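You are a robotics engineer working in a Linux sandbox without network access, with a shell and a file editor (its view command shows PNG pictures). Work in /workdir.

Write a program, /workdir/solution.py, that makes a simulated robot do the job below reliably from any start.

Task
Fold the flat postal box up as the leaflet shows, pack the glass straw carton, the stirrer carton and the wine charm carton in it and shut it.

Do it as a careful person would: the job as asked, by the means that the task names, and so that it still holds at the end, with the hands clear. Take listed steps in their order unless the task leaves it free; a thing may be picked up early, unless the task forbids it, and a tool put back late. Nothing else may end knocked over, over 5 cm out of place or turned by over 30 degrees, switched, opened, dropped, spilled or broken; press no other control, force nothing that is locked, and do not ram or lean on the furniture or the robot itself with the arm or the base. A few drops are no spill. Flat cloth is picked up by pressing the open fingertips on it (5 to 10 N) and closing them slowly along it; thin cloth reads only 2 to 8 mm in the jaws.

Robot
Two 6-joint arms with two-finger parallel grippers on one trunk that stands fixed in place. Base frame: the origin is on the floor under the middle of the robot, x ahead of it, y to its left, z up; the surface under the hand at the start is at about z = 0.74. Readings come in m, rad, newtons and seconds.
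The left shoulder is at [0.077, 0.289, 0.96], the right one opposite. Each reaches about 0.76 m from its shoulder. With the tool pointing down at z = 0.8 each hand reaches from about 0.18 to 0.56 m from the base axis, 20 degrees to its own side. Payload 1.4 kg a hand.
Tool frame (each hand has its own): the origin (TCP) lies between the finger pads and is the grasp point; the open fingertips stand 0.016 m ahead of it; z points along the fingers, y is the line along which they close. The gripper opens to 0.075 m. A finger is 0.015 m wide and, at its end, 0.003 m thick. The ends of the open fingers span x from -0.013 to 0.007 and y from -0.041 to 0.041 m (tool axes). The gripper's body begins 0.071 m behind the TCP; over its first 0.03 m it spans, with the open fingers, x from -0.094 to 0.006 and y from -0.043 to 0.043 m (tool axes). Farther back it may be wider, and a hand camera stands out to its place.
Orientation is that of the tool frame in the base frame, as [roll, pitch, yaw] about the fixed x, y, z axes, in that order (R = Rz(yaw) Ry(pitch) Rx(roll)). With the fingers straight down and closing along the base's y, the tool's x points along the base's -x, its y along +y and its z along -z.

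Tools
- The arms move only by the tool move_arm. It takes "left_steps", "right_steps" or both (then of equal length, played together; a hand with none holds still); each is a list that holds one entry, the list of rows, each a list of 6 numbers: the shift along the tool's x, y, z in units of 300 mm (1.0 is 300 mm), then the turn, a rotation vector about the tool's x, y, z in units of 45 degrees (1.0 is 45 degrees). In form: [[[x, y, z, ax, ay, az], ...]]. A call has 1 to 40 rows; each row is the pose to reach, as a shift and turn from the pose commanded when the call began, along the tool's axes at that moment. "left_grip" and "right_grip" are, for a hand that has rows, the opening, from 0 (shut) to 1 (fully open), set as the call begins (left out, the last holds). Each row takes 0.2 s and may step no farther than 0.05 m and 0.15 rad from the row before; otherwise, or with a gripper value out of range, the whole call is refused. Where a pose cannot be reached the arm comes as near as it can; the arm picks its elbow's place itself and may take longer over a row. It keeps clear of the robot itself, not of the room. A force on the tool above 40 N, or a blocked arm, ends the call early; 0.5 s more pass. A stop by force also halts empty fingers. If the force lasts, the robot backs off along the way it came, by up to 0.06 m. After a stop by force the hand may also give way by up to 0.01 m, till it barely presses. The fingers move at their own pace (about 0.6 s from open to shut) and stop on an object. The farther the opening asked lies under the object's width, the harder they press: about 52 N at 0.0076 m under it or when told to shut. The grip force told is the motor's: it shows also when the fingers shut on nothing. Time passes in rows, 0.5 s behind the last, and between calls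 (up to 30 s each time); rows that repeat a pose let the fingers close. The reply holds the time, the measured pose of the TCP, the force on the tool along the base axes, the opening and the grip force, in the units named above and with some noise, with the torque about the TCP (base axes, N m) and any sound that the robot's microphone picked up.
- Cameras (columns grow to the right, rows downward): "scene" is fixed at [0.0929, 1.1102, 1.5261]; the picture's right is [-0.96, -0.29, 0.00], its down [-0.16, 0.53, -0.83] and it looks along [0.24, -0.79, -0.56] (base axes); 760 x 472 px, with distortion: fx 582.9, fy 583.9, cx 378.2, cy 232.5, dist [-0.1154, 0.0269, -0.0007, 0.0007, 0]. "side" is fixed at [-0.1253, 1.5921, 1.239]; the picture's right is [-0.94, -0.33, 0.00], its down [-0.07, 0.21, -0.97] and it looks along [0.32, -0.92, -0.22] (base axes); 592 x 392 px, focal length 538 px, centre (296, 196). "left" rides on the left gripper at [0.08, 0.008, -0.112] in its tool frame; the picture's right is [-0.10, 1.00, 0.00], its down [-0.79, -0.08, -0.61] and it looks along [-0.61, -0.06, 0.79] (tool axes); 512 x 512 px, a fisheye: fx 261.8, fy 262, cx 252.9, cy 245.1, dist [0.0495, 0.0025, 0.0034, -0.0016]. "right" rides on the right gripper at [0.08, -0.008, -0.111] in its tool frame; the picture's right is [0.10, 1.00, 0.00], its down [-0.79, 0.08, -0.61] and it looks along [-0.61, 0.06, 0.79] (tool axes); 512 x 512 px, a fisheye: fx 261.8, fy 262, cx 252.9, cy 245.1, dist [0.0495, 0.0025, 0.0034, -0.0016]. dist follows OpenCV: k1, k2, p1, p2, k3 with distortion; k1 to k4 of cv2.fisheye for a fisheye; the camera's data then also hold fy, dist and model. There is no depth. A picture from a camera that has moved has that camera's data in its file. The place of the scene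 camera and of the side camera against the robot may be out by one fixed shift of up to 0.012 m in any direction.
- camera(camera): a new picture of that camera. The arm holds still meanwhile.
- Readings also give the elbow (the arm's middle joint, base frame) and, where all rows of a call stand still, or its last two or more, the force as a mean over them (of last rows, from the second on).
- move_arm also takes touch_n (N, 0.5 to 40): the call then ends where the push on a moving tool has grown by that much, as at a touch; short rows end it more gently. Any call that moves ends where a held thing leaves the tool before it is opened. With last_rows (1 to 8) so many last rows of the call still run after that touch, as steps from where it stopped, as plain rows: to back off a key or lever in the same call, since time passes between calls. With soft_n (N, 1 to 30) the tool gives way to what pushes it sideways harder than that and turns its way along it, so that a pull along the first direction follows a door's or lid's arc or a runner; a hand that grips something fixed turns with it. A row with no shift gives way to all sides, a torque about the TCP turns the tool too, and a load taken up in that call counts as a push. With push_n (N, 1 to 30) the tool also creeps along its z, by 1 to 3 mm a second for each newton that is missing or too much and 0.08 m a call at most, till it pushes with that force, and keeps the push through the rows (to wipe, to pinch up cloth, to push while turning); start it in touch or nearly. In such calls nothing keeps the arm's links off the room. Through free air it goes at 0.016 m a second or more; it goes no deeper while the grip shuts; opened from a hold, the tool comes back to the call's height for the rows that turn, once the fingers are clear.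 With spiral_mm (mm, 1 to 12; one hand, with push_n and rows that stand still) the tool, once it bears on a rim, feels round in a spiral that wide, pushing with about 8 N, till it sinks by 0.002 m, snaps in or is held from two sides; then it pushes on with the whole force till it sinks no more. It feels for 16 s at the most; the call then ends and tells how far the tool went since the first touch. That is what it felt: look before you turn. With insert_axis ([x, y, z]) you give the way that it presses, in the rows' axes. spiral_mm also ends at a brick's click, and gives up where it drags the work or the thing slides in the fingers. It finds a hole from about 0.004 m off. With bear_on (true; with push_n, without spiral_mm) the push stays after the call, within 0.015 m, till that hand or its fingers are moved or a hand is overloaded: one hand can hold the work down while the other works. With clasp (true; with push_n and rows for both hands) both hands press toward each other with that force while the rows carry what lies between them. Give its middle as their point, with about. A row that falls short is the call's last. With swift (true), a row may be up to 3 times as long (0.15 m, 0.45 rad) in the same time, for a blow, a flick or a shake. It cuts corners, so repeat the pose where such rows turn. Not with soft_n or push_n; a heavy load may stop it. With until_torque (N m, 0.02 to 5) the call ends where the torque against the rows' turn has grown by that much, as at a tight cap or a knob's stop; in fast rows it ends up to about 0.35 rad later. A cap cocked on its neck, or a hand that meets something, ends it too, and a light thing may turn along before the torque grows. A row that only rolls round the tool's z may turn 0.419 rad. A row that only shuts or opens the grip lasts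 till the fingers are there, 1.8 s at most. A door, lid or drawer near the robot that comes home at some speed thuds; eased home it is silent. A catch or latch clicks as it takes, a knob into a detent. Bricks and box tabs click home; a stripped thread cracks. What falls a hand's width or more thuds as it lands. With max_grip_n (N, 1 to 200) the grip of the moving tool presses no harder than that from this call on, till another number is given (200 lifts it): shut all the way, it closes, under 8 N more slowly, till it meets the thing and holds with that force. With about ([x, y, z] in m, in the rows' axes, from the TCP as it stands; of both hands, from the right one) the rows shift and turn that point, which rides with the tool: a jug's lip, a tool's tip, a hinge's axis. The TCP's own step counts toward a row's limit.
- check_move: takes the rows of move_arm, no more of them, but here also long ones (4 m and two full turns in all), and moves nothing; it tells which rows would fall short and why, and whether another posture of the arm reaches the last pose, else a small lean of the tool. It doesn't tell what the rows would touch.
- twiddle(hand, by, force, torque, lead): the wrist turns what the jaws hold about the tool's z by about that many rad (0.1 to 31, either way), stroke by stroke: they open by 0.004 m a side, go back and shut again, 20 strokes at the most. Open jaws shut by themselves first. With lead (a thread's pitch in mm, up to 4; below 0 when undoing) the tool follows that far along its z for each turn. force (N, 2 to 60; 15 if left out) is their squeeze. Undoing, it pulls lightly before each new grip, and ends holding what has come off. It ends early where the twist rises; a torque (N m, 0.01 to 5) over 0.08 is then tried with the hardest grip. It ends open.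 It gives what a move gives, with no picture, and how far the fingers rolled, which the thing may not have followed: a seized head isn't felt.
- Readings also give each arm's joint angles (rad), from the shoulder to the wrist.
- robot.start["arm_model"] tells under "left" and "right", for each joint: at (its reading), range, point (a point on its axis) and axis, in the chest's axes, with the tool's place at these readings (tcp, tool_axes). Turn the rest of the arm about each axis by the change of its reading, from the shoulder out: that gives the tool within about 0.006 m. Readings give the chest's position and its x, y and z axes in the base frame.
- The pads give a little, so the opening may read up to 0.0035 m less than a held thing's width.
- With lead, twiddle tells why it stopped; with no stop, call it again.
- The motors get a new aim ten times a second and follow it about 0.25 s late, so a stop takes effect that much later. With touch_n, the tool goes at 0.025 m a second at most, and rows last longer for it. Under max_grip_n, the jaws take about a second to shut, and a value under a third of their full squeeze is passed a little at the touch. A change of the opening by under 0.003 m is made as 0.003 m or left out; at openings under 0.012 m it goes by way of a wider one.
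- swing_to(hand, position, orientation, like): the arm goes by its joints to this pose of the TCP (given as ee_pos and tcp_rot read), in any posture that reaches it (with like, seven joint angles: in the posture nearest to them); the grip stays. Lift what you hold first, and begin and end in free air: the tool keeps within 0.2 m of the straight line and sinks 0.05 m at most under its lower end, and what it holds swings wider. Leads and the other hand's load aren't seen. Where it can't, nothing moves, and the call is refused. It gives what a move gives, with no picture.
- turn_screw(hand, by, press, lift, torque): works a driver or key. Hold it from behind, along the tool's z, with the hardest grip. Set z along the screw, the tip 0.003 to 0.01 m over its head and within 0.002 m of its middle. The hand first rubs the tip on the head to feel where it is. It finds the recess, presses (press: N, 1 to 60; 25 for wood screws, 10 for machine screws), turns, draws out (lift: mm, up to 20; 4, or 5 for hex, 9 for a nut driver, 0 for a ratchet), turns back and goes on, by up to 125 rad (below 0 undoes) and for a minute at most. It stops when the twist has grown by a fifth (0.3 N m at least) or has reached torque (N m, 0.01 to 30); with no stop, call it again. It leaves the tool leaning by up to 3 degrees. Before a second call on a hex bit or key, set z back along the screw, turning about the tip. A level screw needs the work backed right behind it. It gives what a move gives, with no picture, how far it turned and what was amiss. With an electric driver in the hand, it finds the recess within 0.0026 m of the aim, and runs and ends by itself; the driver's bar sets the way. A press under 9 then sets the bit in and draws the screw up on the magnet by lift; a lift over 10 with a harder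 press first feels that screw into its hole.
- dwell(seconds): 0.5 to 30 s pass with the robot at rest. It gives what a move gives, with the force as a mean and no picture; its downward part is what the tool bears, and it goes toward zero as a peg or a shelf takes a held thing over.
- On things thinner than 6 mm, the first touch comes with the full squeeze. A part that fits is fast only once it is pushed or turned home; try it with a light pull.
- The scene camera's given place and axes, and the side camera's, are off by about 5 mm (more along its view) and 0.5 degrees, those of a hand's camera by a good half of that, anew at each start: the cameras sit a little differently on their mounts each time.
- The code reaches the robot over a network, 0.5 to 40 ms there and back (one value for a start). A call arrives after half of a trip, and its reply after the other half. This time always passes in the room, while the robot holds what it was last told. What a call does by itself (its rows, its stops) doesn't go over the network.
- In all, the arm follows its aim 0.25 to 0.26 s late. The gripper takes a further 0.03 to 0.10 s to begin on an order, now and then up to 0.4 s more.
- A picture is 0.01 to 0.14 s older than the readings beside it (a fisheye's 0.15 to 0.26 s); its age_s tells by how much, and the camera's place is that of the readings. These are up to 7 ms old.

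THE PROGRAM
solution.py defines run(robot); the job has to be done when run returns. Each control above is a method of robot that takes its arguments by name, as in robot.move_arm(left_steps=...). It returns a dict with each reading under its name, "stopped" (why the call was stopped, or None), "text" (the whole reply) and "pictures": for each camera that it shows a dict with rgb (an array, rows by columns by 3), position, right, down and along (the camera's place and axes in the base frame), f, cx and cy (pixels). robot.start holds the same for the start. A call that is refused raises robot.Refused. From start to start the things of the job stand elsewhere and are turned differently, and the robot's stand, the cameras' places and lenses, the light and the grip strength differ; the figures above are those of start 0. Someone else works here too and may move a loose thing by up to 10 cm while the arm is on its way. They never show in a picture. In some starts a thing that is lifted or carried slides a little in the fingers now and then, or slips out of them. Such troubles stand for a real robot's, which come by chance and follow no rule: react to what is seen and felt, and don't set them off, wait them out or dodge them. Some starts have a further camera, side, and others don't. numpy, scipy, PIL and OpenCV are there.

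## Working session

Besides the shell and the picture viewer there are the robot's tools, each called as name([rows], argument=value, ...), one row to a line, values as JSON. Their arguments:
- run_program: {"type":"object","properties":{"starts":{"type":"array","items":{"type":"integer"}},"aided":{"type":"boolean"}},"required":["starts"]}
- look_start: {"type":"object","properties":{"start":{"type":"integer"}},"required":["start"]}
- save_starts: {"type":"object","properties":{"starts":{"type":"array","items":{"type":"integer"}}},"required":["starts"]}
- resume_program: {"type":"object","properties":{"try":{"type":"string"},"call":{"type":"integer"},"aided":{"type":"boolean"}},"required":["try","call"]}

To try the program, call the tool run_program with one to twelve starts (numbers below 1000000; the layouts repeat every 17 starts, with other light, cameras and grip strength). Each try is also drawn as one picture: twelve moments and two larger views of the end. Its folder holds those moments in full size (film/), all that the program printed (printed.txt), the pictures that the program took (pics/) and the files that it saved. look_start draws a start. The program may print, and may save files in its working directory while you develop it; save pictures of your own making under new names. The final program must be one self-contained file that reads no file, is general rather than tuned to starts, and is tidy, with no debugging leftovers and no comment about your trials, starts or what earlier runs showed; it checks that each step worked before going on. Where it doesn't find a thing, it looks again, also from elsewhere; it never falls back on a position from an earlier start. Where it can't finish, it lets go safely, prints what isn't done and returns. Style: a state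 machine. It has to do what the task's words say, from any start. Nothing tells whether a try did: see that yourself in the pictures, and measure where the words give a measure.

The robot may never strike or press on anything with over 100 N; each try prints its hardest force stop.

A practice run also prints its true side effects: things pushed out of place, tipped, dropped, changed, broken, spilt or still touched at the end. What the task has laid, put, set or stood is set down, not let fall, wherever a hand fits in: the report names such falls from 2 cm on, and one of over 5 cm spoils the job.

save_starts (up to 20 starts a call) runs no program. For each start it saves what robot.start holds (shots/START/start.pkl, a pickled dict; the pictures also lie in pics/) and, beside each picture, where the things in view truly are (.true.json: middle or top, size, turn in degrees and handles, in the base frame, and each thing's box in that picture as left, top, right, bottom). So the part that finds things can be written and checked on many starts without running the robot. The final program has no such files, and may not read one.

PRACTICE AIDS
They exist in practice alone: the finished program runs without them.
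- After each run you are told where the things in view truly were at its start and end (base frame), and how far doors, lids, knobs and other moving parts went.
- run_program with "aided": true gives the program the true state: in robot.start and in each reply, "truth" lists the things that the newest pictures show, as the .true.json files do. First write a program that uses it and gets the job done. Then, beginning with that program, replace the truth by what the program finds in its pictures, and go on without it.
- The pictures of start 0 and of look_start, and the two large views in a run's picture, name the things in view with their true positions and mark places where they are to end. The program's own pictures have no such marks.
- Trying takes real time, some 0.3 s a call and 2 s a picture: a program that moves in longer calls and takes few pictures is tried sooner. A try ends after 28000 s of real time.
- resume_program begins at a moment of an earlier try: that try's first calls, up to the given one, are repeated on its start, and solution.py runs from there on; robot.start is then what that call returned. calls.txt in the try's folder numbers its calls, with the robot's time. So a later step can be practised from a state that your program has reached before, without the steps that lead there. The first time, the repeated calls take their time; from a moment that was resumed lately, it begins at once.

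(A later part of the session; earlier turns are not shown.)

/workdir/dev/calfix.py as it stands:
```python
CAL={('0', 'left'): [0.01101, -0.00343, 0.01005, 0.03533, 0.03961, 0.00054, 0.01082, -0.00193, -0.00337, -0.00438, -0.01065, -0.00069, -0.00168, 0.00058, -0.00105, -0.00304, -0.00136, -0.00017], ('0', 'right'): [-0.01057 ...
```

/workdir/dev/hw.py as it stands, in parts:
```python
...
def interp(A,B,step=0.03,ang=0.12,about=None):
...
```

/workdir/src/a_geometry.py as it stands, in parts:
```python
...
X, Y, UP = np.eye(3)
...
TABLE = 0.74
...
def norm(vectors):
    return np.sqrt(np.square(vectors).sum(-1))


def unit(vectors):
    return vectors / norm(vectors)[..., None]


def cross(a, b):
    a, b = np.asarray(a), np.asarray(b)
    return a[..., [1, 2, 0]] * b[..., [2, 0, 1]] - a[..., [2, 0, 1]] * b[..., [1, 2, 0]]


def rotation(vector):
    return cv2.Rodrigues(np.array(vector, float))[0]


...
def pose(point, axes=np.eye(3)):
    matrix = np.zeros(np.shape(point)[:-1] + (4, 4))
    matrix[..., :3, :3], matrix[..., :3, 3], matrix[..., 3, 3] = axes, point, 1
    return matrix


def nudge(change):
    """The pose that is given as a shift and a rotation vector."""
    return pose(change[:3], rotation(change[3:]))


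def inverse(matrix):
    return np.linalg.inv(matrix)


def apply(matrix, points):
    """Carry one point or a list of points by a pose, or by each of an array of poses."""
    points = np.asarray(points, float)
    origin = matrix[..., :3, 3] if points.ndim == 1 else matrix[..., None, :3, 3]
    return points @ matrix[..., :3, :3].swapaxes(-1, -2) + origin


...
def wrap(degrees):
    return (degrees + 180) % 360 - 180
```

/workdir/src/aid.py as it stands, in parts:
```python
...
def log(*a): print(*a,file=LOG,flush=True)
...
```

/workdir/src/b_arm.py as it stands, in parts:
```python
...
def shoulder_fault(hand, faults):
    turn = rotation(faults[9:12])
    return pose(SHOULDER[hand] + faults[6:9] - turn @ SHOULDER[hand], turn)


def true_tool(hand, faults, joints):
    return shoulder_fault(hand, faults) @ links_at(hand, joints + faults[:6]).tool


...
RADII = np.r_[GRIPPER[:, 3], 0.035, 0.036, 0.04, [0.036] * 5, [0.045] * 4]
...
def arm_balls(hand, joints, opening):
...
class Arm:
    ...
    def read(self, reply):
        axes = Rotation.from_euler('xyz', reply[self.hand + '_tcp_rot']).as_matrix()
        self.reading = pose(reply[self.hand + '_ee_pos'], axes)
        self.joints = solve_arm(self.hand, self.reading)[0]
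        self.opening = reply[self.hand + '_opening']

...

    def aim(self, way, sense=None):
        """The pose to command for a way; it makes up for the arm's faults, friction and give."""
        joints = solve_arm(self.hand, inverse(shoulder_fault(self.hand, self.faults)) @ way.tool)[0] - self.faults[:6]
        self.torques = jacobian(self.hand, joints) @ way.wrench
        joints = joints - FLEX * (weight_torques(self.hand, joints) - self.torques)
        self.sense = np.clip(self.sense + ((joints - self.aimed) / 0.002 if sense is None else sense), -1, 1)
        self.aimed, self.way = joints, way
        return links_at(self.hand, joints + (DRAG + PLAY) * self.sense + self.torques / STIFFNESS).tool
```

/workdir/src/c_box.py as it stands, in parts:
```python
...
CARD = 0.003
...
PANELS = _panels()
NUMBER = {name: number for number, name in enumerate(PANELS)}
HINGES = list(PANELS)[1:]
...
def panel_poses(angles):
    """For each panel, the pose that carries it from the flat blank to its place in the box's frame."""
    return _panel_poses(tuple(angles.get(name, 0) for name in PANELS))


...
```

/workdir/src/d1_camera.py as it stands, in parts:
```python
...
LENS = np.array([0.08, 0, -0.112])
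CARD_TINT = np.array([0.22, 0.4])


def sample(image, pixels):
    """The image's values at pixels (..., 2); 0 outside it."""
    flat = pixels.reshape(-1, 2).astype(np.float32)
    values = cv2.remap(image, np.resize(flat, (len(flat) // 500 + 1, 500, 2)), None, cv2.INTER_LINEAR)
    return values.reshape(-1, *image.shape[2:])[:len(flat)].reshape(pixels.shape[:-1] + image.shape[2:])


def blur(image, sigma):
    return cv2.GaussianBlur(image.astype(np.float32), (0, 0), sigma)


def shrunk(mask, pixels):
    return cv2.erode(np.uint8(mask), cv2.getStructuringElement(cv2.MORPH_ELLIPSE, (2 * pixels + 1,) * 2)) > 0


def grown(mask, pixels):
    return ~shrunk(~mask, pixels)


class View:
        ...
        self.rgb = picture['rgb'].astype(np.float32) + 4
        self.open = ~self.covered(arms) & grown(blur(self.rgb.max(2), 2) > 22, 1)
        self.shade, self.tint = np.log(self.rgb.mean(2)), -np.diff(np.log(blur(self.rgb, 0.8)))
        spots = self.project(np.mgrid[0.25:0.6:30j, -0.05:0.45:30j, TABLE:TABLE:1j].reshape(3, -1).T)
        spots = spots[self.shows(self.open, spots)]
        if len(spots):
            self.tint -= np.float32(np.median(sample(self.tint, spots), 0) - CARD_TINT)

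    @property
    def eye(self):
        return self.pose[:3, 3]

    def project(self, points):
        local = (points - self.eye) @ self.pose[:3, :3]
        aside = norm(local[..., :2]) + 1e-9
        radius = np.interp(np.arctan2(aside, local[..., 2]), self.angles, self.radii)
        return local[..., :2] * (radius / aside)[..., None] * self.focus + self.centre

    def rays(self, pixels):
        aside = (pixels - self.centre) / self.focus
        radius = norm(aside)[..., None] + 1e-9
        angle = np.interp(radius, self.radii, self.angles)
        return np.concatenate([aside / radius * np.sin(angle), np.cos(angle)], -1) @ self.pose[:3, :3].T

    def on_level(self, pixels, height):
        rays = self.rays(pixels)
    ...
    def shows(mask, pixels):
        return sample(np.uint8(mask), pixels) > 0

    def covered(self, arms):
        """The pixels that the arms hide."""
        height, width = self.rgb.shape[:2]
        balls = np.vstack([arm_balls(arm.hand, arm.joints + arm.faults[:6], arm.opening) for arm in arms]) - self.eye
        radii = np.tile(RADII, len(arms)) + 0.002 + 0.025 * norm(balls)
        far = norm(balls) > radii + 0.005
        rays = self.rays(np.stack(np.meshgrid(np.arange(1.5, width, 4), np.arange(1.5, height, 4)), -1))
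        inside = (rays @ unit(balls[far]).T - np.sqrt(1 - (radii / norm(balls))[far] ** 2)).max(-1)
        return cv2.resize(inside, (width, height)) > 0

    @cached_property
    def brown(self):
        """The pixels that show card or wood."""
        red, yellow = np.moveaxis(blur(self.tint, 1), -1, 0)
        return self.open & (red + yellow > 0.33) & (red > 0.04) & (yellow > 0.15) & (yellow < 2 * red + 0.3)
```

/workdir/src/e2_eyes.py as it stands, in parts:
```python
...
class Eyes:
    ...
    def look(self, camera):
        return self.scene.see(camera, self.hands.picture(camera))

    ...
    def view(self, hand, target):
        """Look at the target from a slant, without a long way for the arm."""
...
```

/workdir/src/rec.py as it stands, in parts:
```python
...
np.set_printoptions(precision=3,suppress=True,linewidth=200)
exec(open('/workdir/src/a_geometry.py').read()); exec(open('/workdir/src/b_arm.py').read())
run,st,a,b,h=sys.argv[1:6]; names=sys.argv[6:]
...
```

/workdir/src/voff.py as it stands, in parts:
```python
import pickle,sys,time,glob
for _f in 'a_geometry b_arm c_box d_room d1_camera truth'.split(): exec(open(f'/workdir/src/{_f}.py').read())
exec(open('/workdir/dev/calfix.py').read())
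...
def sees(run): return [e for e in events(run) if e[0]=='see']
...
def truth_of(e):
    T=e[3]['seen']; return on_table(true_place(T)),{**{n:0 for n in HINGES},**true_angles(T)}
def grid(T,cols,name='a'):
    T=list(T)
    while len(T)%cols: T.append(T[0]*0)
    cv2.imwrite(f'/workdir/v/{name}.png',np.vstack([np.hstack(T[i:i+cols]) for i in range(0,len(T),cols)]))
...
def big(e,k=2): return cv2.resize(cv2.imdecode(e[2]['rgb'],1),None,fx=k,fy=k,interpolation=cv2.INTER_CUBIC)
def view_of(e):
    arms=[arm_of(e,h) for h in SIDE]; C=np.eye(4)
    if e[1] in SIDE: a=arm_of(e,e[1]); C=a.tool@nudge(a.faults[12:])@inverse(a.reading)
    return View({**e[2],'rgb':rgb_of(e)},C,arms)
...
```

View /workdir/v/a.png

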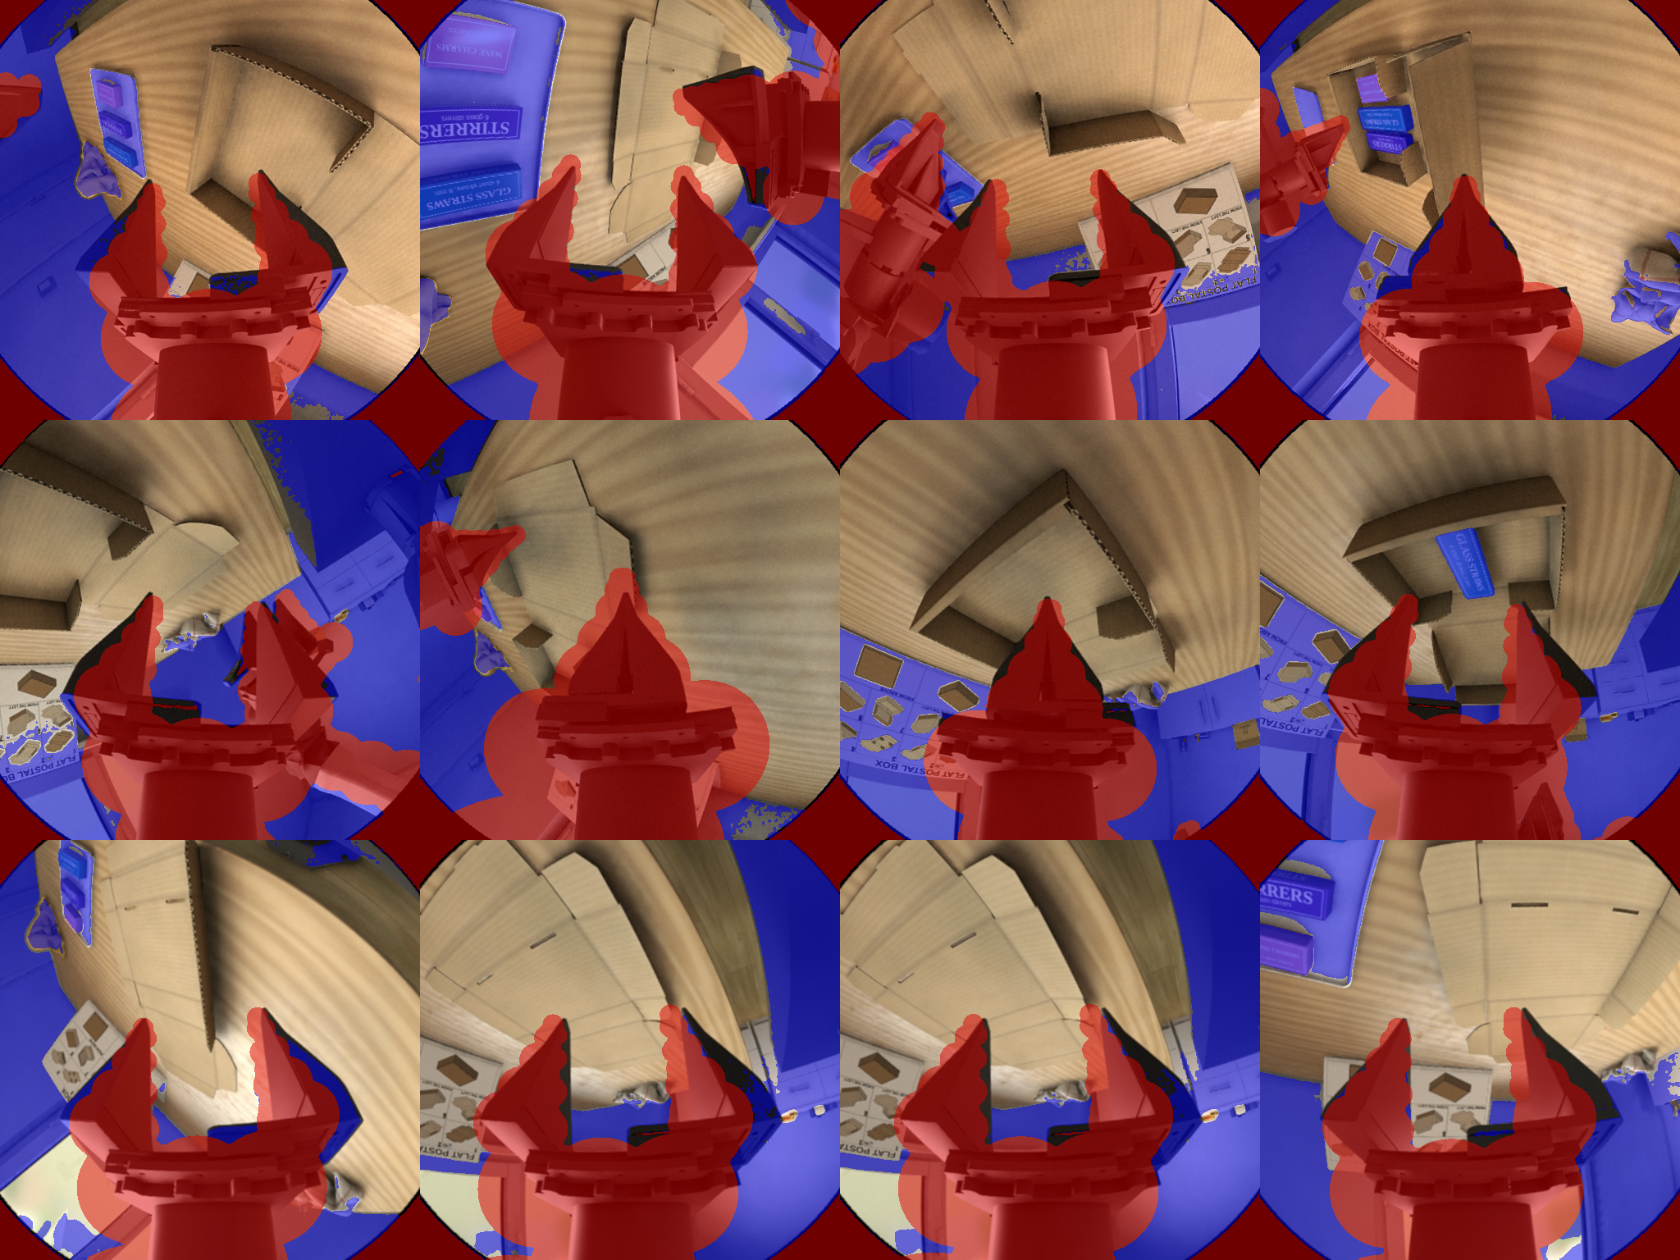

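```bash
cd /workdir/src; python3 - <<'EOF'
s=open('d1_camera.py').read()
s=s.replace("""        balls = np.vstack([arm_balls(arm.hand, arm.joints + arm.faults[:6], arm.opening) for arm in arms]) - self.eye
        radii = np.tile(RADII, len(arms)) + 0.002 + 0.025 * norm(balls)
""","""        balls = np.vstack([arm.true_balls for arm in arms]) - self.eye
        radii = np.tile(RADII + np.interp(RADII, [0.002, 0.012, 0.019], [0, 0.006, 0]), len(arms))
        radii += 0.002 + 0.025 * norm(balls)
""")
open('d1_camera.py','w').write(s)
s=open('b_arm.py').read()
s=s.replace('''    def aim(self, way, sense=None):''','''    @property
    def true_balls(self):
        balls = arm_balls(self.hand, self.bent_joints + self.faults[:6], self.opening)
        return apply(shoulder_fault(self.hand, self.faults), balls)

    def camera_correction(self, faults):
        """What carries the hand camera's pose, as it is given, to the true one."""
        return true_tool(self.hand, faults, self.bent_joints) @ nudge(faults[12:]) @ inverse(self.reading)

    def aim(self, way, sense=None):''')
open('b_arm.py','w').write(s)
EOF
cat > d2_edges.py <<'EOF'
# ======================================================================== the box's edges in a picture

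CUT, FOLD, SLOT = range(3)
Pieces = namedtuple('Pieces', 'panel parent sort middle half')


def _pieces():
    """Short straight pieces of the blank's cut edges, creases and slots; each runs clockwise round its panel."""
    def on_crease(name, ends):
        return np.abs((ends - PANELS[name].crease) @ cross(UP, PANELS[name].axis)).max() < 0.0002

    lines = [('floor', SLOT, np.array([[-0.0699, 0.057 * side - 0.013, 0], [-0.0699, 0.057 * side + 0.013, 0]]))
             for side in (1, -1)]
    for name, panel in PANELS.items():
        corners = np.c_[panel.outline, np.zeros(len(panel.outline))]
        if cv2.contourArea(np.float32(panel.outline), True) > 0:
            corners = corners[::-1]
        for ends in np.stack([corners, np.roll(corners, -1, 0)], 1):
            if not any(on_crease(child, ends) for child in HINGES if PANELS[child].parent == name):
                lines.append((name, FOLD if panel.parent and on_crease(name, ends) else CUT, ends))
    rows = []
    for name, sort, (a, b) in lines:
        count = int(norm(b - a) / 0.015 + 0.6)
        rows += [(NUMBER[name], NUMBER[PANELS[name].parent or name], sort,
                  a + (b - a) * (k + 0.5) / count + UP * CARD / 2, (b - a) / count / 2) for k in range(count)]
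    return Pieces(*map(np.array, zip(*rows)))


def _blank():
    """For each millimetre of the flat blank, the number of its panel."""
    numbers = np.full((700, 700), -1, np.int16)
    for number, panel in enumerate(PANELS.values()):
        cv2.fillPoly(numbers, [np.int32((panel.outline[:, ::-1] * 1000 + 350) * 8)], number, shift=3)
    return numbers


PIECES, BLANK = _pieces(), _blank()


def cast(eye, rays, poses):
    """How far rays (states, n, 3) go till they meet a panel (states, panels, 4, 4), and which one that is."""
    axes = poses[..., :3, :3]
    eyes, rays = (eye - poses[..., None, :3, 3]) @ axes, rays[:, None] @ axes
    reach = (CARD / 2 - eyes[..., 2]) / (rays[..., 2] + 1e-12)
    cells = np.clip((eyes[..., :2] + rays[..., :2] * reach[..., None]) * 1000 + 350.5, 0, len(BLANK) - 1).astype(int)
    reach[(BLANK[cells[..., 0], cells[..., 1]] != np.arange(len(PANELS))[:, None]) | (reach < 0)] = np.inf
    return reach.min(1), reach.argmin(1)


RIM_EDGE, FLAT_EDGE, SLIT, FLAT_CREASE, CORNER, HOLLOW = range(6)


class Edges:
    """The pieces that a view would show of the box in some states (states, panels, 4, 4), and how they would look."""

    def __init__(self, view, poses, chosen=slice(None)):
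        panel, parent, sort, middle, half = (column[chosen] for column in PIECES)
        axes = poses[:, panel, :3, :3]
        middle = (axes @ middle[..., None])[..., 0] + poses[:, panel, :3, 3]
        half, normal, other = (axes @ half[..., None])[..., 0], axes[..., 2], poses[:, parent, :3, 2]
        outward, back = unit(cross(normal, half)), unit(view.eye - middle)
        face = np.sign(dot(normal, back))[..., None]
        inside = (face[..., 0] > 0) & (dot(other, back) > 0)
        bend = np.maximum(1 + dot(normal, other), 0.8)[..., None]
        rim = (sort == CUT) & (dot(outward, back) > 0.15)
        shift = np.where((sort == FOLD)[:, None], (normal + other) / bend * np.where(inside, 1, -1)[..., None], normal * face)
        point = middle + shift * ~rim[..., None] * CARD / 2
        across = unit(cross(back, half))
        across *= np.sign(dot(across, outward))[..., None]

        reach, _ = cast(view.eye, unit(point - view.eye), poses)
        distance = norm(point - view.eye)
        beyond_ray = unit(point + across * 0.003 - view.eye)
        beyond, behind = cast(view.eye, beyond_ray, poses)
        far = np.take_along_axis(poses[..., :3, 2], behind[..., None], 1)
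        far = np.where(np.isfinite(beyond)[..., None], far * -np.sign(dot(far, beyond_ray))[..., None], UP)
        near = normal * face
        level = dot(near, far) > 0.985
        depth = np.abs(dot(view.eye + beyond_ray * np.minimum(beyond, 9)[..., None] - middle, normal))
        flush = level & (depth < 0.002)
        lying = (near[..., 2] > 0.985) & (middle[..., 2] < TABLE + 0.004) & ~np.isfinite(beyond)
        seen = (reach > distance - 0.002) & ((beyond > distance - 0.004) | (sort != CUT) & inside | flush)
        self.state, piece = np.nonzero(seen)
        self.panel, self.point, self.half, self.across = panel[piece], point[seen], half[seen], across[seen]
        self.piece = np.arange(len(PIECES.panel))[chosen][piece]
        self.info = dict(sort=sort[piece], rim=rim[seen], flush=flush[seen], lying=lying[seen], near=near[seen], far=far[seen], table=~np.isfinite(beyond)[seen],
                         inside=inside[seen], face=face[seen][:, 0], width=(dot(outward, back) * CARD / distance)[seen] * view.focus[0], scale=view.focus[0] / distance[seen] / 1000,
                         gap=(beyond - distance)[seen], slant=np.abs(dot(normal, back))[seen])
        self.pixel = view.project(self.point)
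        self.along = view.project(self.point + self.half) - self.pixel
        sideways = view.project(self.point + self.across * 0.001) - self.pixel
        self.normal = unit(self.along[:, ::-1] * [1, -1])
        self.normal *= np.sign(dot(self.normal, sideways))[:, None]
EOF
python3 - <<'EOF'
s=open('/workdir/src/a_geometry.py').read()
if 'def dot' not in s:
    s=s.replace('''def unit(vectors):''','''def dot(a, b):
    return (a * b).sum(-1)


def unit(vectors):''')
    open('/workdir/src/a_geometry.py','w').write(s)
EOF
sed -i "s/d1_camera truth/d1_camera d2_edges truth/" voff.py
cat > v3.py <<'EOF'
exec(open('/workdir/src/voff.py').read())
T=[]
for run,I in (('092_start13',(2,43,112)),('091_start0',(12,36,44))):
    E=sees(run)
    for i in I:
        v=view_of(E[i]); B,A=truth_of(E[i]); t=time.time(); e=Edges(v,(B@panel_poses(A))[None]); t=time.time()-t; im=big(E[i]); f=e.info
        for k in range(len(e.pixel)):
            col=(255,255,255) if f['sort'][k]==SLOT else ((255,255,0) if f['flush'][k] else (255,0,0)) if f['sort'][k]==FOLD else (255,0,255) if f['flush'][k] else (0,0,255) if f['rim'][k] else (0,255,0)
            p=e.pixel[k]*2+0.5; cv2.line(im,tuple(np.int32(p*16)),tuple(np.int32((p+e.normal[k]*9)*16)),col,1,cv2.LINE_AA,4); cv2.circle(im,tuple(np.int32(p*16)),24,col,-1,cv2.LINE_AA,4)
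        im[~cv2.resize(np.uint8(v.open),None,fx=2,fy=2).astype(bool)]//=3
        T.append(cv2.resize(im[:700,100:920],None,fx=0.75,fy=0.75,interpolation=cv2.INTER_AREA))
print(t,len(PIECES.panel)); grid(T,3)
EOF
python3 v3.py
```

```text
Traceback (most recent call last):
  File "/workdir/src/v3.py", line 6, in <module>
    v=view_of(E[i]); B,A=truth_of(E[i]); t=time.time(); e=Edges(v,(B@panel_poses(A))[None]); t=time.time()-t; im=big(E[i]); f=e.info
                                                          ~~~~~^^^^^^^^^^^^^^^^^^^^^^^^^^^^
  File "<string>", line 84, in __init__
IndexError: boolean index did not match indexed array along axis 0; size of axis is 1 but size of corresponding boolean axis is 279
```

View /workdir/v/a.png

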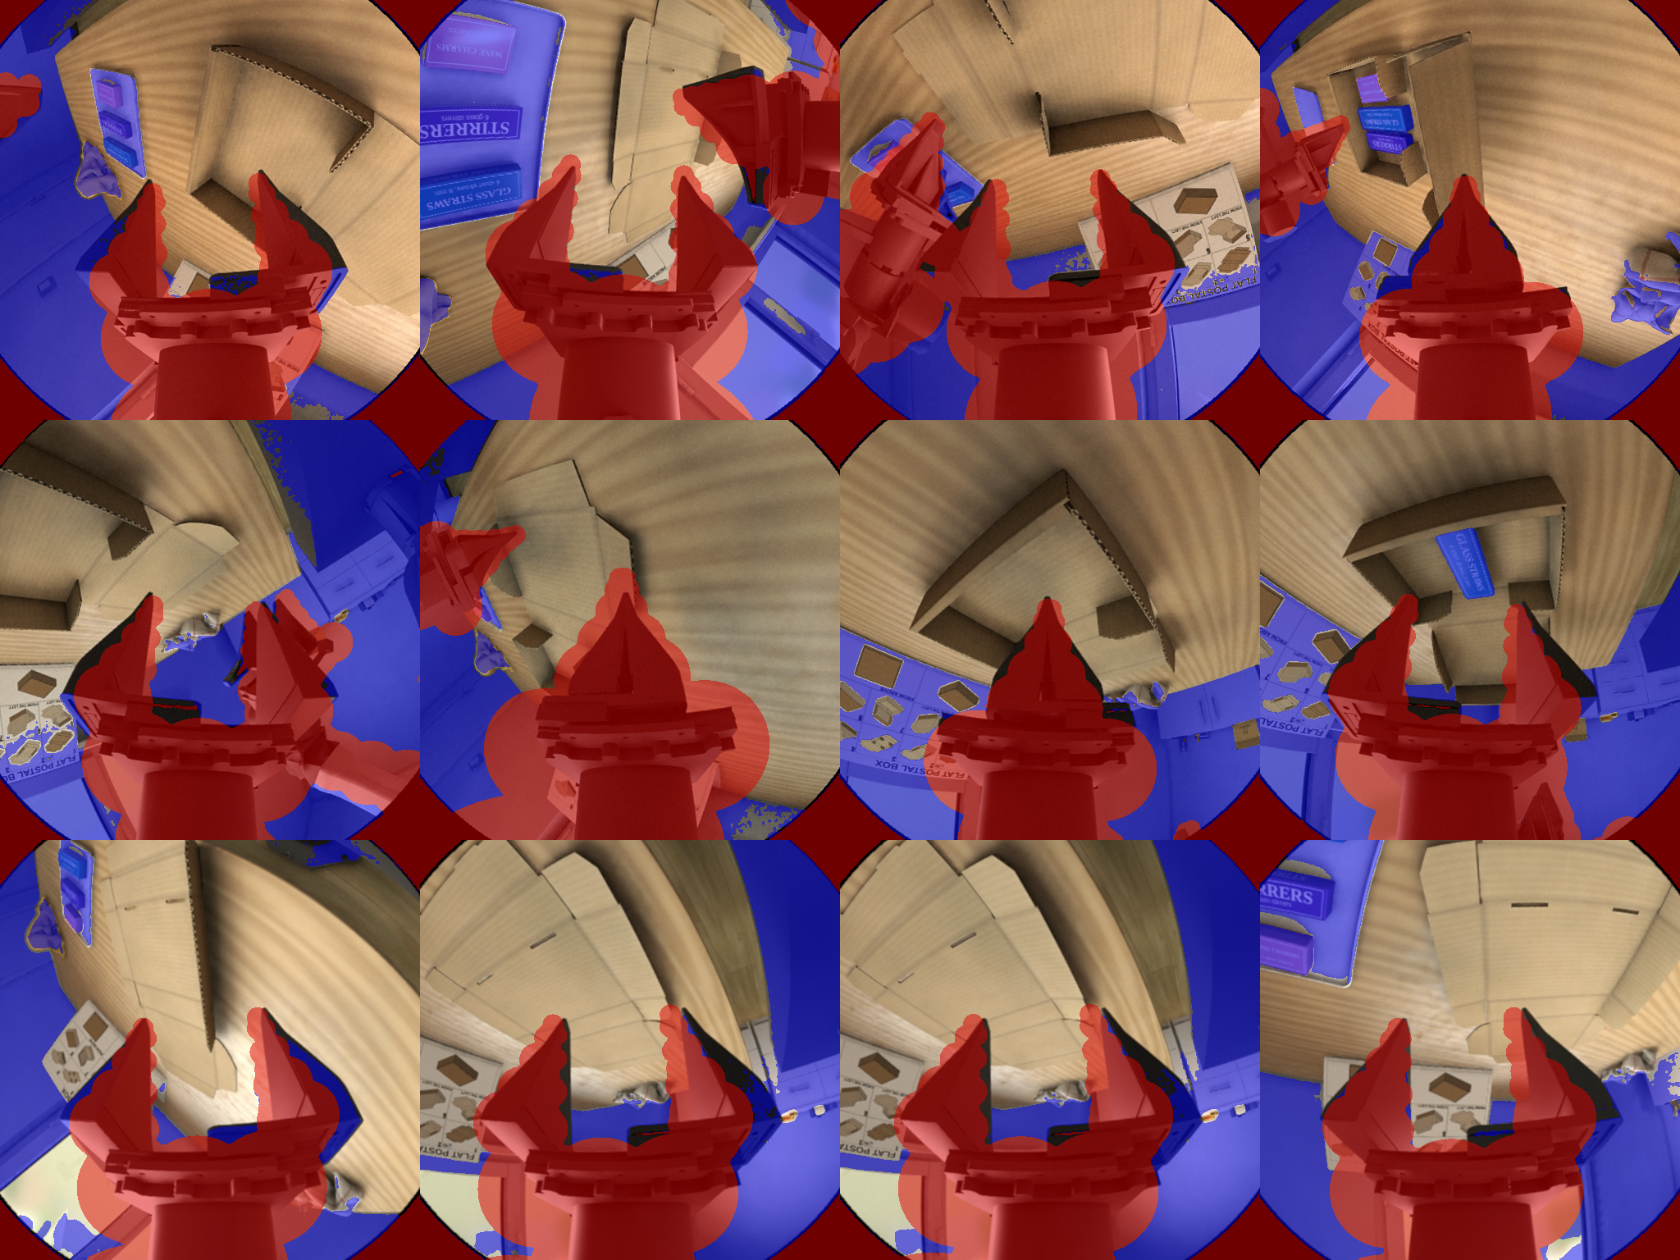

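```bash
cd /workdir/src; python3 - <<'EOF'
s=open('d2_edges.py').read()
s=s.replace("poses[:, panel, :3, 3]","poses[:, panel][..., :3, 3]").replace("poses[:, parent, :3, 2]","poses[:, parent][..., :3, 2]")
open('d2_edges.py','w').write(s)
EOF
python3 v3.py
```

```text
0.0014846324920654297 279
```

View /workdir/v/a.png

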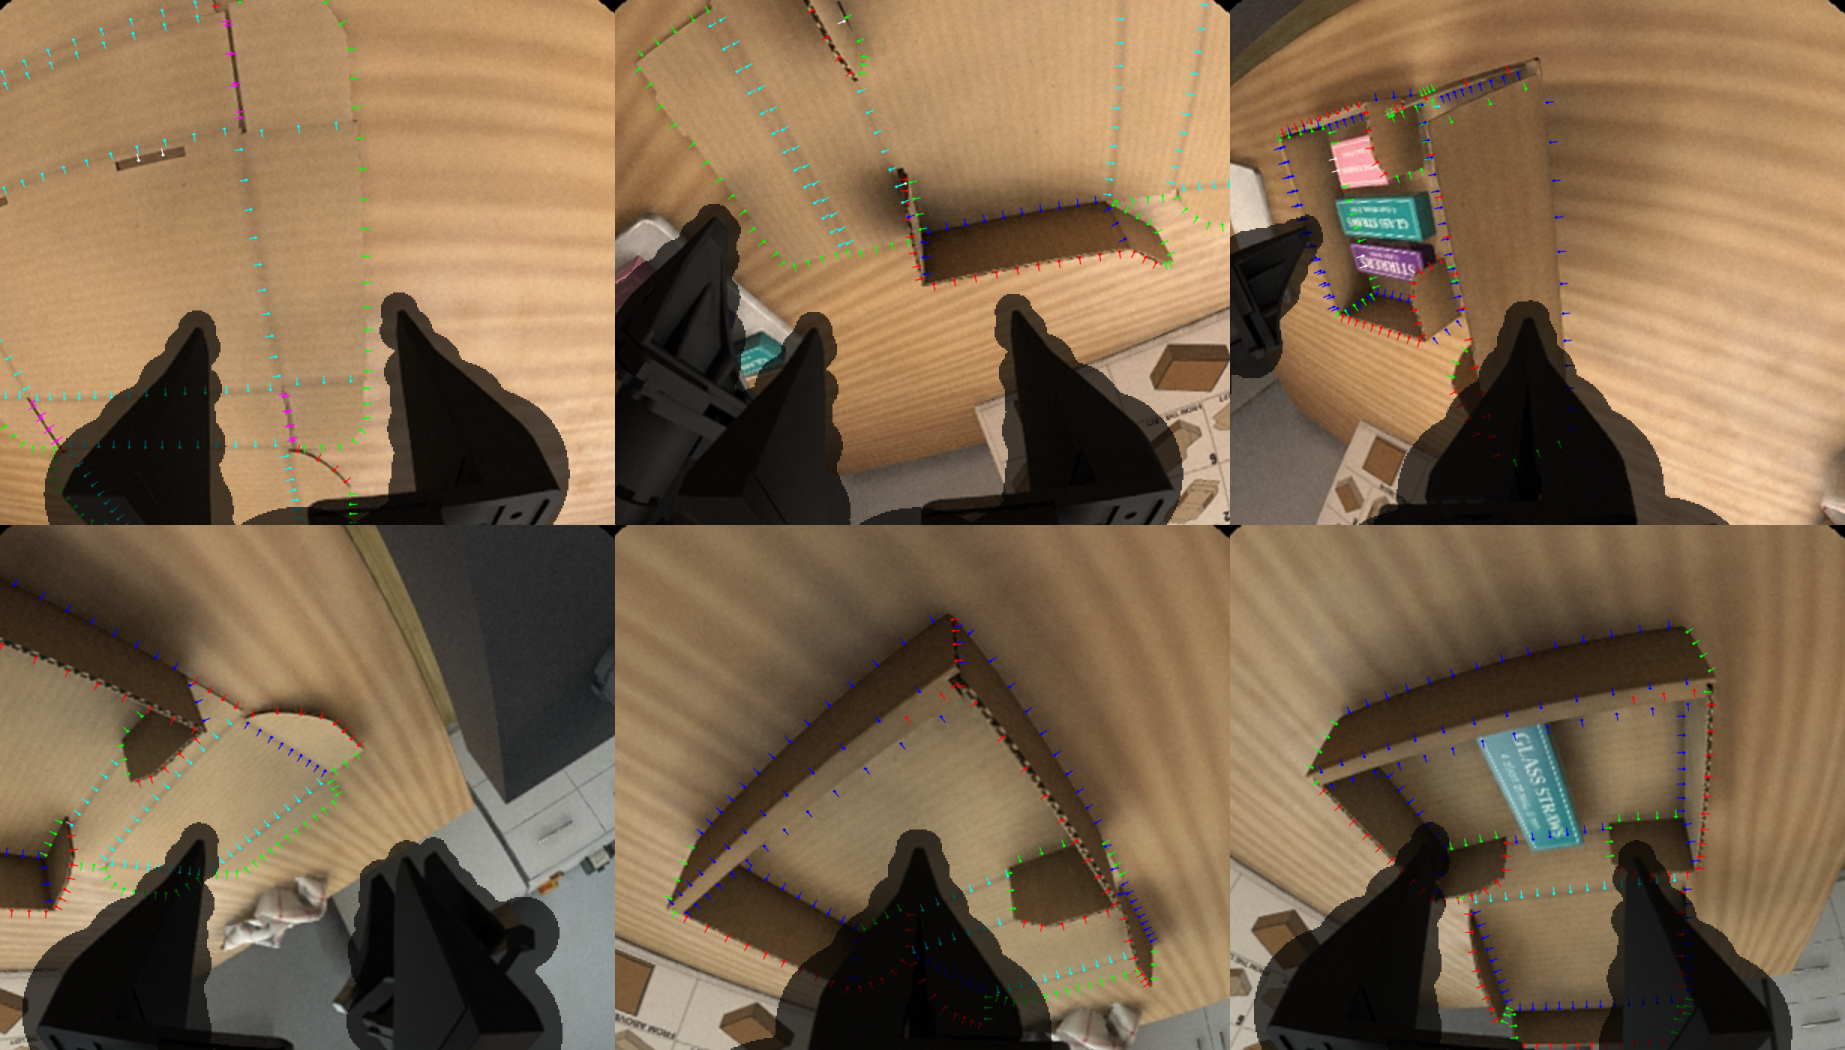

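```bash
cd /workdir/src; python3 - <<'EOF'
s=open('d2_edges.py').read()
i=s.index("        reach, _ = cast(view.eye, unit(point")
s=s[:i]+'''        distance = norm(point - view.eye)
        seen = cast(view.eye, unit(point - view.eye), poses)[0] > distance - 0.002
        faces, gaps = [], []
        for side in (-1, 1):
            rays = unit(point + across * side * 0.0035 - view.eye)
            reach, met = cast(view.eye, rays, poses)
            normals = np.take_along_axis(poses[..., :3, 2], met[..., None], 1)
            outer = np.sign(dot(normals, rays))
            faces.append(np.where(np.isfinite(reach)[..., None], np.concatenate([normals * -outer[..., None], outer[..., None], outer[..., None] * 0], -1), [0, 0, 1, 0, 1])[seen])
            gaps.append(np.abs(dot(view.eye + rays * np.minimum(reach, 9)[..., None] - middle, normal))[seen])
        self.state, piece = np.nonzero(seen)
        self.panel, self.point, self.half, self.across = panel[piece], point[seen], half[seen], across[seen]
        self.piece = np.arange(len(PIECES.panel))[chosen][piece]
        flush = (dot(faces[0][:, :3], faces[1][:, :3]) > 0.985) & (np.maximum(*gaps) < 0.002)
        self.info = dict(sort=sort[piece], rim=rim[seen], flush=flush, near=faces[0], far=faces[1], height=point[seen][:, 2] - TABLE, outward=outward[seen],
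                         inside=inside[seen], face=face[seen][:, 0], width=(dot(outward, back) * CARD / distance)[seen] * view.focus[0], scale=view.focus[0] / distance[seen] / 1000,
                         slant=np.abs(dot(normal, back))[seen], bend=dot(normal, other)[seen])
        self.pixel = view.project(self.point)
        self.along = view.project(self.point + self.half) - self.pixel
        sideways = view.project(self.point + self.across * 0.001) - self.pixel
        self.normal = unit(self.along[:, ::-1] * [1, -1])
        self.normal *= np.sign(dot(self.normal, sideways))[:, None]
'''
open('d2_edges.py','w').write(s)
EOF
cat > v4.py <<'EOF'
exec(open('/workdir/src/voff.py').read())
D=[]
for run in ('092_start13','091_start0','084_start0','092_start9'):
    for e in sees(run)[2::2]:
        v=view_of(e); B,A=truth_of(e); M=B@panel_poses(A)
        for n,(p,m) in enumerate(zip(PANELS.values(),M)):
            if p is PANELS['top']: continue
            c=p.outline.mean(0); P=apply(m,np.c_[c+(p.outline-c)*0.5,np.full(len(p.outline),CARD/2)]); r,_=cast(v.eye,unit(P-v.eye)[None],M[None]); u=v.project(P)
            sg=np.sign((v.eye-P[0])@m[:3,2]); ok=(r[0]>norm(P-v.eye)-0.001)&v.shows(shrunk(v.brown,3),u)&(np.abs(unit(v.eye-P)@m[:3,2])>0.3)
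            if ok.any(): D.append([hash(run)%97,e[3]['call'],*(m[:3,2]*sg),sg,np.median(sample(v.shade,u[ok])),*np.median(sample(v.tint,u[ok]),0)])
D=np.array(D)
for key in np.unique(D[:,:2],axis=0):
    m=(D[:,:2]==key).all(1); f=m&(D[:,4]>0.98)
    D[m,6]-=np.median(D[f,6]) if f.any() else np.nan
D=D[np.isfinite(D[:,6])]
for sg in (1,-1):
  for lo,hi in ((-1,-0.3),(-0.3,0.3),(0.3,0.7),(0.7,0.98)):
    print('face',sg,'nz',lo,hi,end=': ')
    for a in range(-180,180,45):
        m=(D[:,5]==sg)&(D[:,4]>lo)&(D[:,4]<=hi)&(np.abs(wrap(np.degrees(np.arctan2(D[:,3],D[:,2]))-a))<22.5)
        if m.sum()>2: print(f'{a}:{np.median(D[m,6]):.2f}±{D[m,6].std():.2f}/{np.median(D[m,7]+D[m,8]):.2f}({m.sum()})',end=' ')
    print()
EOF
python3 v4.py
```

```text
face 1 nz -1 -0.3: -90:-0.94±0.11/0.85(6) 
face 1 nz -0.3 0.3: -180:-0.90±0.15/0.90(65) -135:-1.08±0.12/0.98(10) -90:-0.91±0.19/0.85(53) -45:-0.49±0.07/0.66(3) 0:-0.25±0.16/0.62(14) 45:-0.31±0.17/0.61(5) 90:-0.34±0.26/0.64(28) 135:-0.90±0.20/0.83(14) 
face 1 nz 0.3 0.7: -90:-0.36±0.08/0.69(41) -45:-0.05±0.08/0.63(6) 
face 1 nz 0.7 0.98: -90:-0.10±0.16/0.61(54) 0:0.06±0.05/0.59(10) 90:-0.03±0.12/0.61(27) 135:-0.13±0.06/0.63(3) 
face -1 nz -1 -0.3: 
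face -1 nz -0.3 0.3: -180:-1.05±0.18/0.97(33) -135:-1.08±0.14/0.99(15) -90:-0.93±0.16/0.97(51) 45:-0.16±0.06/0.72(4) 90:-0.46±0.13/0.68(36) 135:-0.82±0.12/1.04(15) 
face -1 nz 0.3 0.7: 
face -1 nz 0.7 0.98: 
```

```bash
cd /workdir/src; python3 - <<'EOF'
s=open('d1_camera.py').read()
s+='''
    @cached_property
    def slopes(self):
        """Slopes of shade, redness and depth of colour; curvatures of shade at three scales; and where they hold."""
        valid = shrunk(grown(self.brown, 2), 3) & self.open
        planes = np.dstack([self.shade, self.tint[..., 0], self.tint.sum(2)])
        filled = blur(planes * valid[..., None], 4) / (blur(valid, 4)[..., None] + 1e-6)
        shade, red, depth = np.moveaxis(np.where(valid[..., None], planes, filled), -1, 0)

        def derivative(plane, sigma, dx, dy):
            return cv2.Sobel(blur(plane, sigma), -1, dx, dy, ksize=1 if dx * dy == 0 else 3) * (
                sigma ** (dx + dy) / (4 if dx * dy else 1 if dx + dy == 2 else 2))

        first = [derivative(plane, sigma, *order) for plane, sigma in ((shade, 1), (red, 1.8), (depth, 1.3))
                 for order in ((1, 0), (0, 1))]
        second = [derivative(shade, sigma, *order) for sigma in SCALES for order in ((2, 0), (1, 1), (0, 2))]
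        return cv2.merge(first + second + [np.float32(shrunk(valid, 2))])
'''
s=s.replace("CARD_TINT = np.array([0.22, 0.4])","CARD_TINT = np.array([0.22, 0.4])\nSCALES = (1, 2, 4)")
open('d1_camera.py','w').write(s)
s=open('d2_edges.py').read()
i=s.index("RIM_EDGE, FLAT_EDGE")
s=s[:i]+'''DAYLIGHT = np.array([0.77, 0.19, 1])
RIM_BAND, SLIT, CREASE, CONTRAST, AGAINST_WOOD, AGAINST_CARD = range(6)

# For each look of an edge, how much the cues speak for it (as log odds). The columns: the change of shade as it is
# expected, and either way; the changes of redness and of depth of colour; darkness; ripple; and a constant.
EVIDENCE = np.array([[0.3, 0, 0.3, 0, 1, 0.5, -3], [0, 0, 0, 0, 1.5, 0, -2], [0, 0, 0, 0, 1.5, 0, -1], [1.2, 0, 0, 0.5, 0, 0, -2.5],
                     [0, 0.5, 1.2, 0, 0, 0, -1.5], [0, 0.5, 0, 0, 0.5, 0, -1]])


def shade_of(normals):
    return np.log(0.37 + 0.63 * np.maximum(normals @ DAYLIGHT, 0))


class Edges:
    """The pieces that a view would show of the box in some states (states, panels, 4, 4), and how they would look."""

    def __init__(self, view, poses, chosen=slice(None)):
        panel, parent, sort, middle, half = (column[chosen] for column in PIECES)
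        own = poses[:, panel]
        middle, half = apply(own, middle[:, None])[..., 0, :], (own[..., :3, :3] @ half[..., None])[..., 0]
        normal, other = own[..., :3, 2], poses[:, parent][..., :3, 2]
        outward, back, distance = unit(cross(normal, half)), unit(view.eye - middle), norm(view.eye - middle)
        across = unit(cross(back, half))
        across *= np.sign(dot(across, outward))[..., None]

        band = (sort == CUT) & (dot(outward, back) > 0.15)
        hollow = np.where(np.minimum(dot(normal, back), dot(other, back)) > 0, 1, -1)
        corner = (normal + other) * (hollow / np.maximum(1 + dot(normal, other), 0.8))[..., None]
        face = normal * (np.sign(dot(normal, back)) * ~band)[..., None]
        point = middle + np.where((sort == FOLD)[:, None], corner, face) * CARD / 2

        def beside(offset):
            """The normal of the face that is seen there, its distance from the piece's panel, and if it is wood."""
            rays = unit(point + across * offset - view.eye)
            reach, met = cast(view.eye, rays, poses)
            normals, wood = np.take_along_axis(poses[..., :3, 2], met[..., None], 1), reach > 9
            normals = np.where(wood[..., None], UP, normals * -np.sign(dot(normals, rays))[..., None])
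            return normals, np.abs(dot(view.eye + rays * np.minimum(reach, 9)[..., None] - middle, normal)), wood

        (near, near_gap, near_wood), (far, far_gap, far_wood) = beside(-0.0035), beside(0.0035)
        flush = (dot(near, far) > 0.985) & (np.maximum(near_gap, far_gap) < 0.002)
        contrast, wood = shade_of(far) - shade_of(near), far_wood * 1 - near_wood
        look = np.select([flush & (sort == FOLD), flush, band, np.abs(contrast) > 0.25, wood != 0],
                         [CREASE, SLIT, RIM_BAND, CONTRAST, AGAINST_WOOD], AGAINST_CARD)
        width = np.select([look == CREASE, band & ~flush, sort == SLOT], [0.005, CARD * dot(outward, back), 0.003], 0.0015)

        seen = cast(view.eye, unit(point - view.eye), poses)[0] > norm(point - view.eye) - 0.002
        self.view, (self.state, piece) = view, np.nonzero(seen)
        self.panel, self.point, self.look = panel[piece], point[seen], look[seen]
        self.piece = np.arange(len(PIECES.panel))[chosen][piece]
        self.contrast, self.wood = np.clip(contrast[seen] / 0.4, -1, 1), wood[seen]
        self.pixel = view.project(self.point)
        self.along = view.project(self.point + half[seen]) - self.pixel
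        sideways = view.project(self.point + across[seen] * 0.001) - self.pixel
        self.normal = unit(self.along[:, ::-1] * [1, -1] + 1e-9)
        self.normal *= np.sign(dot(self.normal, sideways))[:, None]
        self.sigma = (width * view.focus[0] / distance)[seen] * 0.45

    def cues(self, offsets):
        """The cues (pieces, offsets, cues) with the pieces shifted sideways by some pixels, and where they hold."""
        pixels = self.pixel[:, None] + self.normal[:, None] * offsets[:, None]
        values = sample(self.view.slopes, pixels + np.multiply.outer([-0.8, -0.4, 0, 0.4, 0.8], self.along[:, None]))
        x, y = np.float32(self.normal.T[..., None])
        ripple = np.abs(values[..., 0] * y - values[..., 1] * x).mean(0)
        values = values.mean(0)
        shade, red, depth = (values[..., k] * x + values[..., k + 1] * y for k in (0, 2, 4))
        shares = [np.interp(self.sigma, SCALES, row)[:, None] for row in np.eye(3)]
        dark = sum(share * (values[..., k] * x * x + 2 * values[..., k + 1] * x * y + values[..., k + 2] * y * y)
                   for k, share in zip((6, 9, 12), shares))
        contrast, wood = self.contrast[:, None], self.wood[:, None] * (1 - np.abs(self.contrast[:, None]))
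        cues = [np.arcsinh(shade / 0.015) * contrast, np.arcsinh(np.abs(shade) / 0.015), np.arcsinh(red / 0.006) * wood,
                np.arcsinh(depth / 0.015) * -contrast, np.arcsinh(dark / 0.008), np.arcsinh(ripple / 0.015), 1 + 0 * shade]
        return np.stack(cues, -1), values[..., 15] > 0.99

    def odds(self, offsets):
        """The log odds (pieces, offsets) that a piece lies so many pixels aside; 0 where the picture does not tell."""
        cues, valid = self.cues(offsets)
        return (cues @ EVIDENCE[self.look][..., None])[..., 0] * valid

    def levers(self):
        """How many pixels each piece moves sideways for a twist (shift, turn about the base's origin)."""
        slopes = dot(self.view.project(self.point + np.eye(3)[:, None] * 1e-4) - self.pixel, self.normal).T / 1e-4
        return np.hstack([slopes, cross(self.point, slopes)])
'''
open('d2_edges.py','w').write(s)
EOF
cat > v5.py <<'EOF'
# align recorded pictures (camera pose only), gather cues, fit EVIDENCE
exec(open('/workdir/src/voff.py').read())
def peaks(off,odds,win):
    i=np.clip((odds-0.5*(off/win)**2).argmax(1),1,len(off)-2); k=np.arange(len(i))
    for _ in range(3): i=np.clip(i+np.argmax([odds[k,i-1],odds[k,i]+1e-9,odds[k,i+1]],0)-1,1,len(off)-2)
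    a,b,c=odds[k,i-1],odds[k,i],odds[k,i+1]
    return off[i]+np.clip(0.5*(a-c)/np.minimum(a-2*b+c,-1e-6),-1,1)*(off[1]-off[0]),b
def align(v,M):
    off=np.arange(-8,8.1,1.); tot=np.zeros(6); sig=np.array([2,2,2,8,8,8])*1e-3
    for win in (2.5,2,1.2,1):
        e=Edges(v,M[None]); r,s=peaks(off,e.odds(off),win); L=e.levers(); c=v.eye; J=-np.c_[L[:,:3],L[:,3:]-cross(c,L[:,:3])]; d=np.zeros(6)
        for _ in range(4):
            w=np.clip(s/2,0,1)/(1+((r-J@d)/win)**2)**2/0.6**2
            d=np.linalg.solve(J.T@(J*w[:,None])+np.diag(sig**-2),J.T@(w*r)-tot/sig**2)
        tot+=d; v.pose=pose(c+d[:3],rotation(d[3:])@v.pose[:3,:3])
    return e,r-J@d,s,tot
RUNS=sys.argv[1].split(','); X=[];Yy=[];K=[];RES=[];POSES={}
off=np.r_[0,-2.5,2.5,-4,4,-6,6,-9,9,-13,13,-18,18.]
for run in RUNS:
    for i,ev in list(enumerate(sees(run)))[2:]:
        v=view_of(ev); B,A=truth_of(ev); M=B@panel_poses(A); e,r,s,tot=align(v,M); POSES[run,i]=v.pose
        RES.append(np.c_[e.piece,e.look,r,s,r/np.maximum(norm(e.levers()[:,:3])/1000,0.1)])
        e=Edges(v,M[None]); c,ok=e.cues(off); ok&=ok[:,:1]; X.append(c[ok]); Yy.append(np.broadcast_to(off,ok.shape)[ok]); K.append(np.broadcast_to(e.look[:,None],ok.shape)[ok])
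X,Yy,K,RES=map(np.concatenate,(X,Yy,K,RES)); pickle.dump((X,Yy,K,RES,POSES),open('/workdir/v/cues.pkl','wb'))
W=[]
for k in range(6):
    m=K==k; x,y=X[m],Yy[m]==0; w=np.where(y,1/y.sum(),1/(~y).sum()); b=np.zeros(x.shape[1])
    for _ in range(12):
        p=1/(1+np.exp(-x@b)); b+=np.linalg.solve(x.T@(x*(w*p*(1-p))[:,None])+2e-3*np.diag([1]*(len(b)-1)+[0]),x.T@(w*(y-p))-2e-3*np.r_[b[:-1],0])
    z=x@b; q=(RES[:,1]==k)&(RES[:,3]>1); W.append(np.round(b,2).tolist())
    print(k,y.sum(),np.round(b,2),'pos %.1f±%.1f neg %.1f±%.1f err %.2f'%(z[y].mean(),z[y].std(),z[~y].mean(),z[~y].std(),(w*((z>0)!=y)).sum()/2),'res %.2f mad %.2f'%(np.median(RES[q,2]),1.48*np.median(np.abs(RES[q,2]))))
s=open('d2_edges.py').read(); i=s.index('EVIDENCE = np.array('); j=s.index('])\n',s.index(']]',i))+3
open('d2_edges.py','w').write(s[:i]+'EVIDENCE = np.array(['+(',\n'+' '*21).join(map(str,W))+'])\n'+s[j:])
EOF
time python3 v5.py 092_start13,091_start0,084_start0,092_start9 && python3 v5.py 092_start13,091_start0,084_start0,092_start9
```

```text
0 7895 [ 0.46  1.22  0.81 -0.22  0.43  0.65 -3.51] pos 2.0±1.9 neg -1.7±1.5 err 0.14 res -0.14 mad 0.89
1 956 [-0.45  1.4   0.   -0.28  0.89  1.63 -3.36] pos 2.6±2.0 neg -2.0±1.7 err 0.09 res 0.04 mad 0.75
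2 12931 [ 0.02 -0.56  0.    0.01  1.46  0.04 -0.84] pos 1.2±1.6 neg -1.5±1.5 err 0.12 res 0.03 mad 0.43
3 10101 [ 0.29  1.48  1.15  0.58  0.09 -0.16 -3.35] pos 2.2±2.0 neg -1.7±1.3 err 0.13 res -0.11 mad 0.57
4 7734 [ 0.43  1.7   0.79 -0.22 -0.03 -0.55 -1.51] pos 1.1±1.7 neg -0.8±1.0 err 0.24 res 0.04 mad 0.47
5 2898 [ 0.08  1.31  0.    0.33  0.79 -0.59 -1.51] pos 1.3±1.7 neg -0.9±1.2 err 0.19 res 0.25 mad 0.98
0 7911 [ 0.42  1.32  0.74 -0.27  0.38  0.55 -3.59] pos 2.0±1.8 neg -1.8±1.5 err 0.14 res -0.08 mad 0.86
1 955 [-0.69  1.42  0.   -0.39  0.85  1.55 -3.41] pos 2.6±2.0 neg -2.1±1.7 err 0.09 res -0.41 mad 1.03
2 12931 [ 0.   -0.56  0.    0.01  1.44  0.02 -0.8 ] pos 1.1±1.6 neg -1.5±1.5 err 0.12 res 0.01 mad 0.33
3 10107 [ 0.3   1.51  1.14  0.57  0.15 -0.17 -3.41] pos 2.2±2.0 neg -1.7±1.4 err 0.13 res -0.19 mad 0.73
4 7725 [ 0.44  1.76  0.81 -0.24 -0.08 -0.57 -1.56] pos 1.2±1.8 neg -0.8±1.1 err 0.24 res -0.00 mad 0.49
5 2917 [ 0.27  1.37  0.    0.31  0.79 -0.59 -1.63] pos 1.3±1.7 neg -1.0±1.2 err 0.18 res 0.06 mad 0.59
real	0m21.892s
user	0m22.012s
sys	0m0.427s
```

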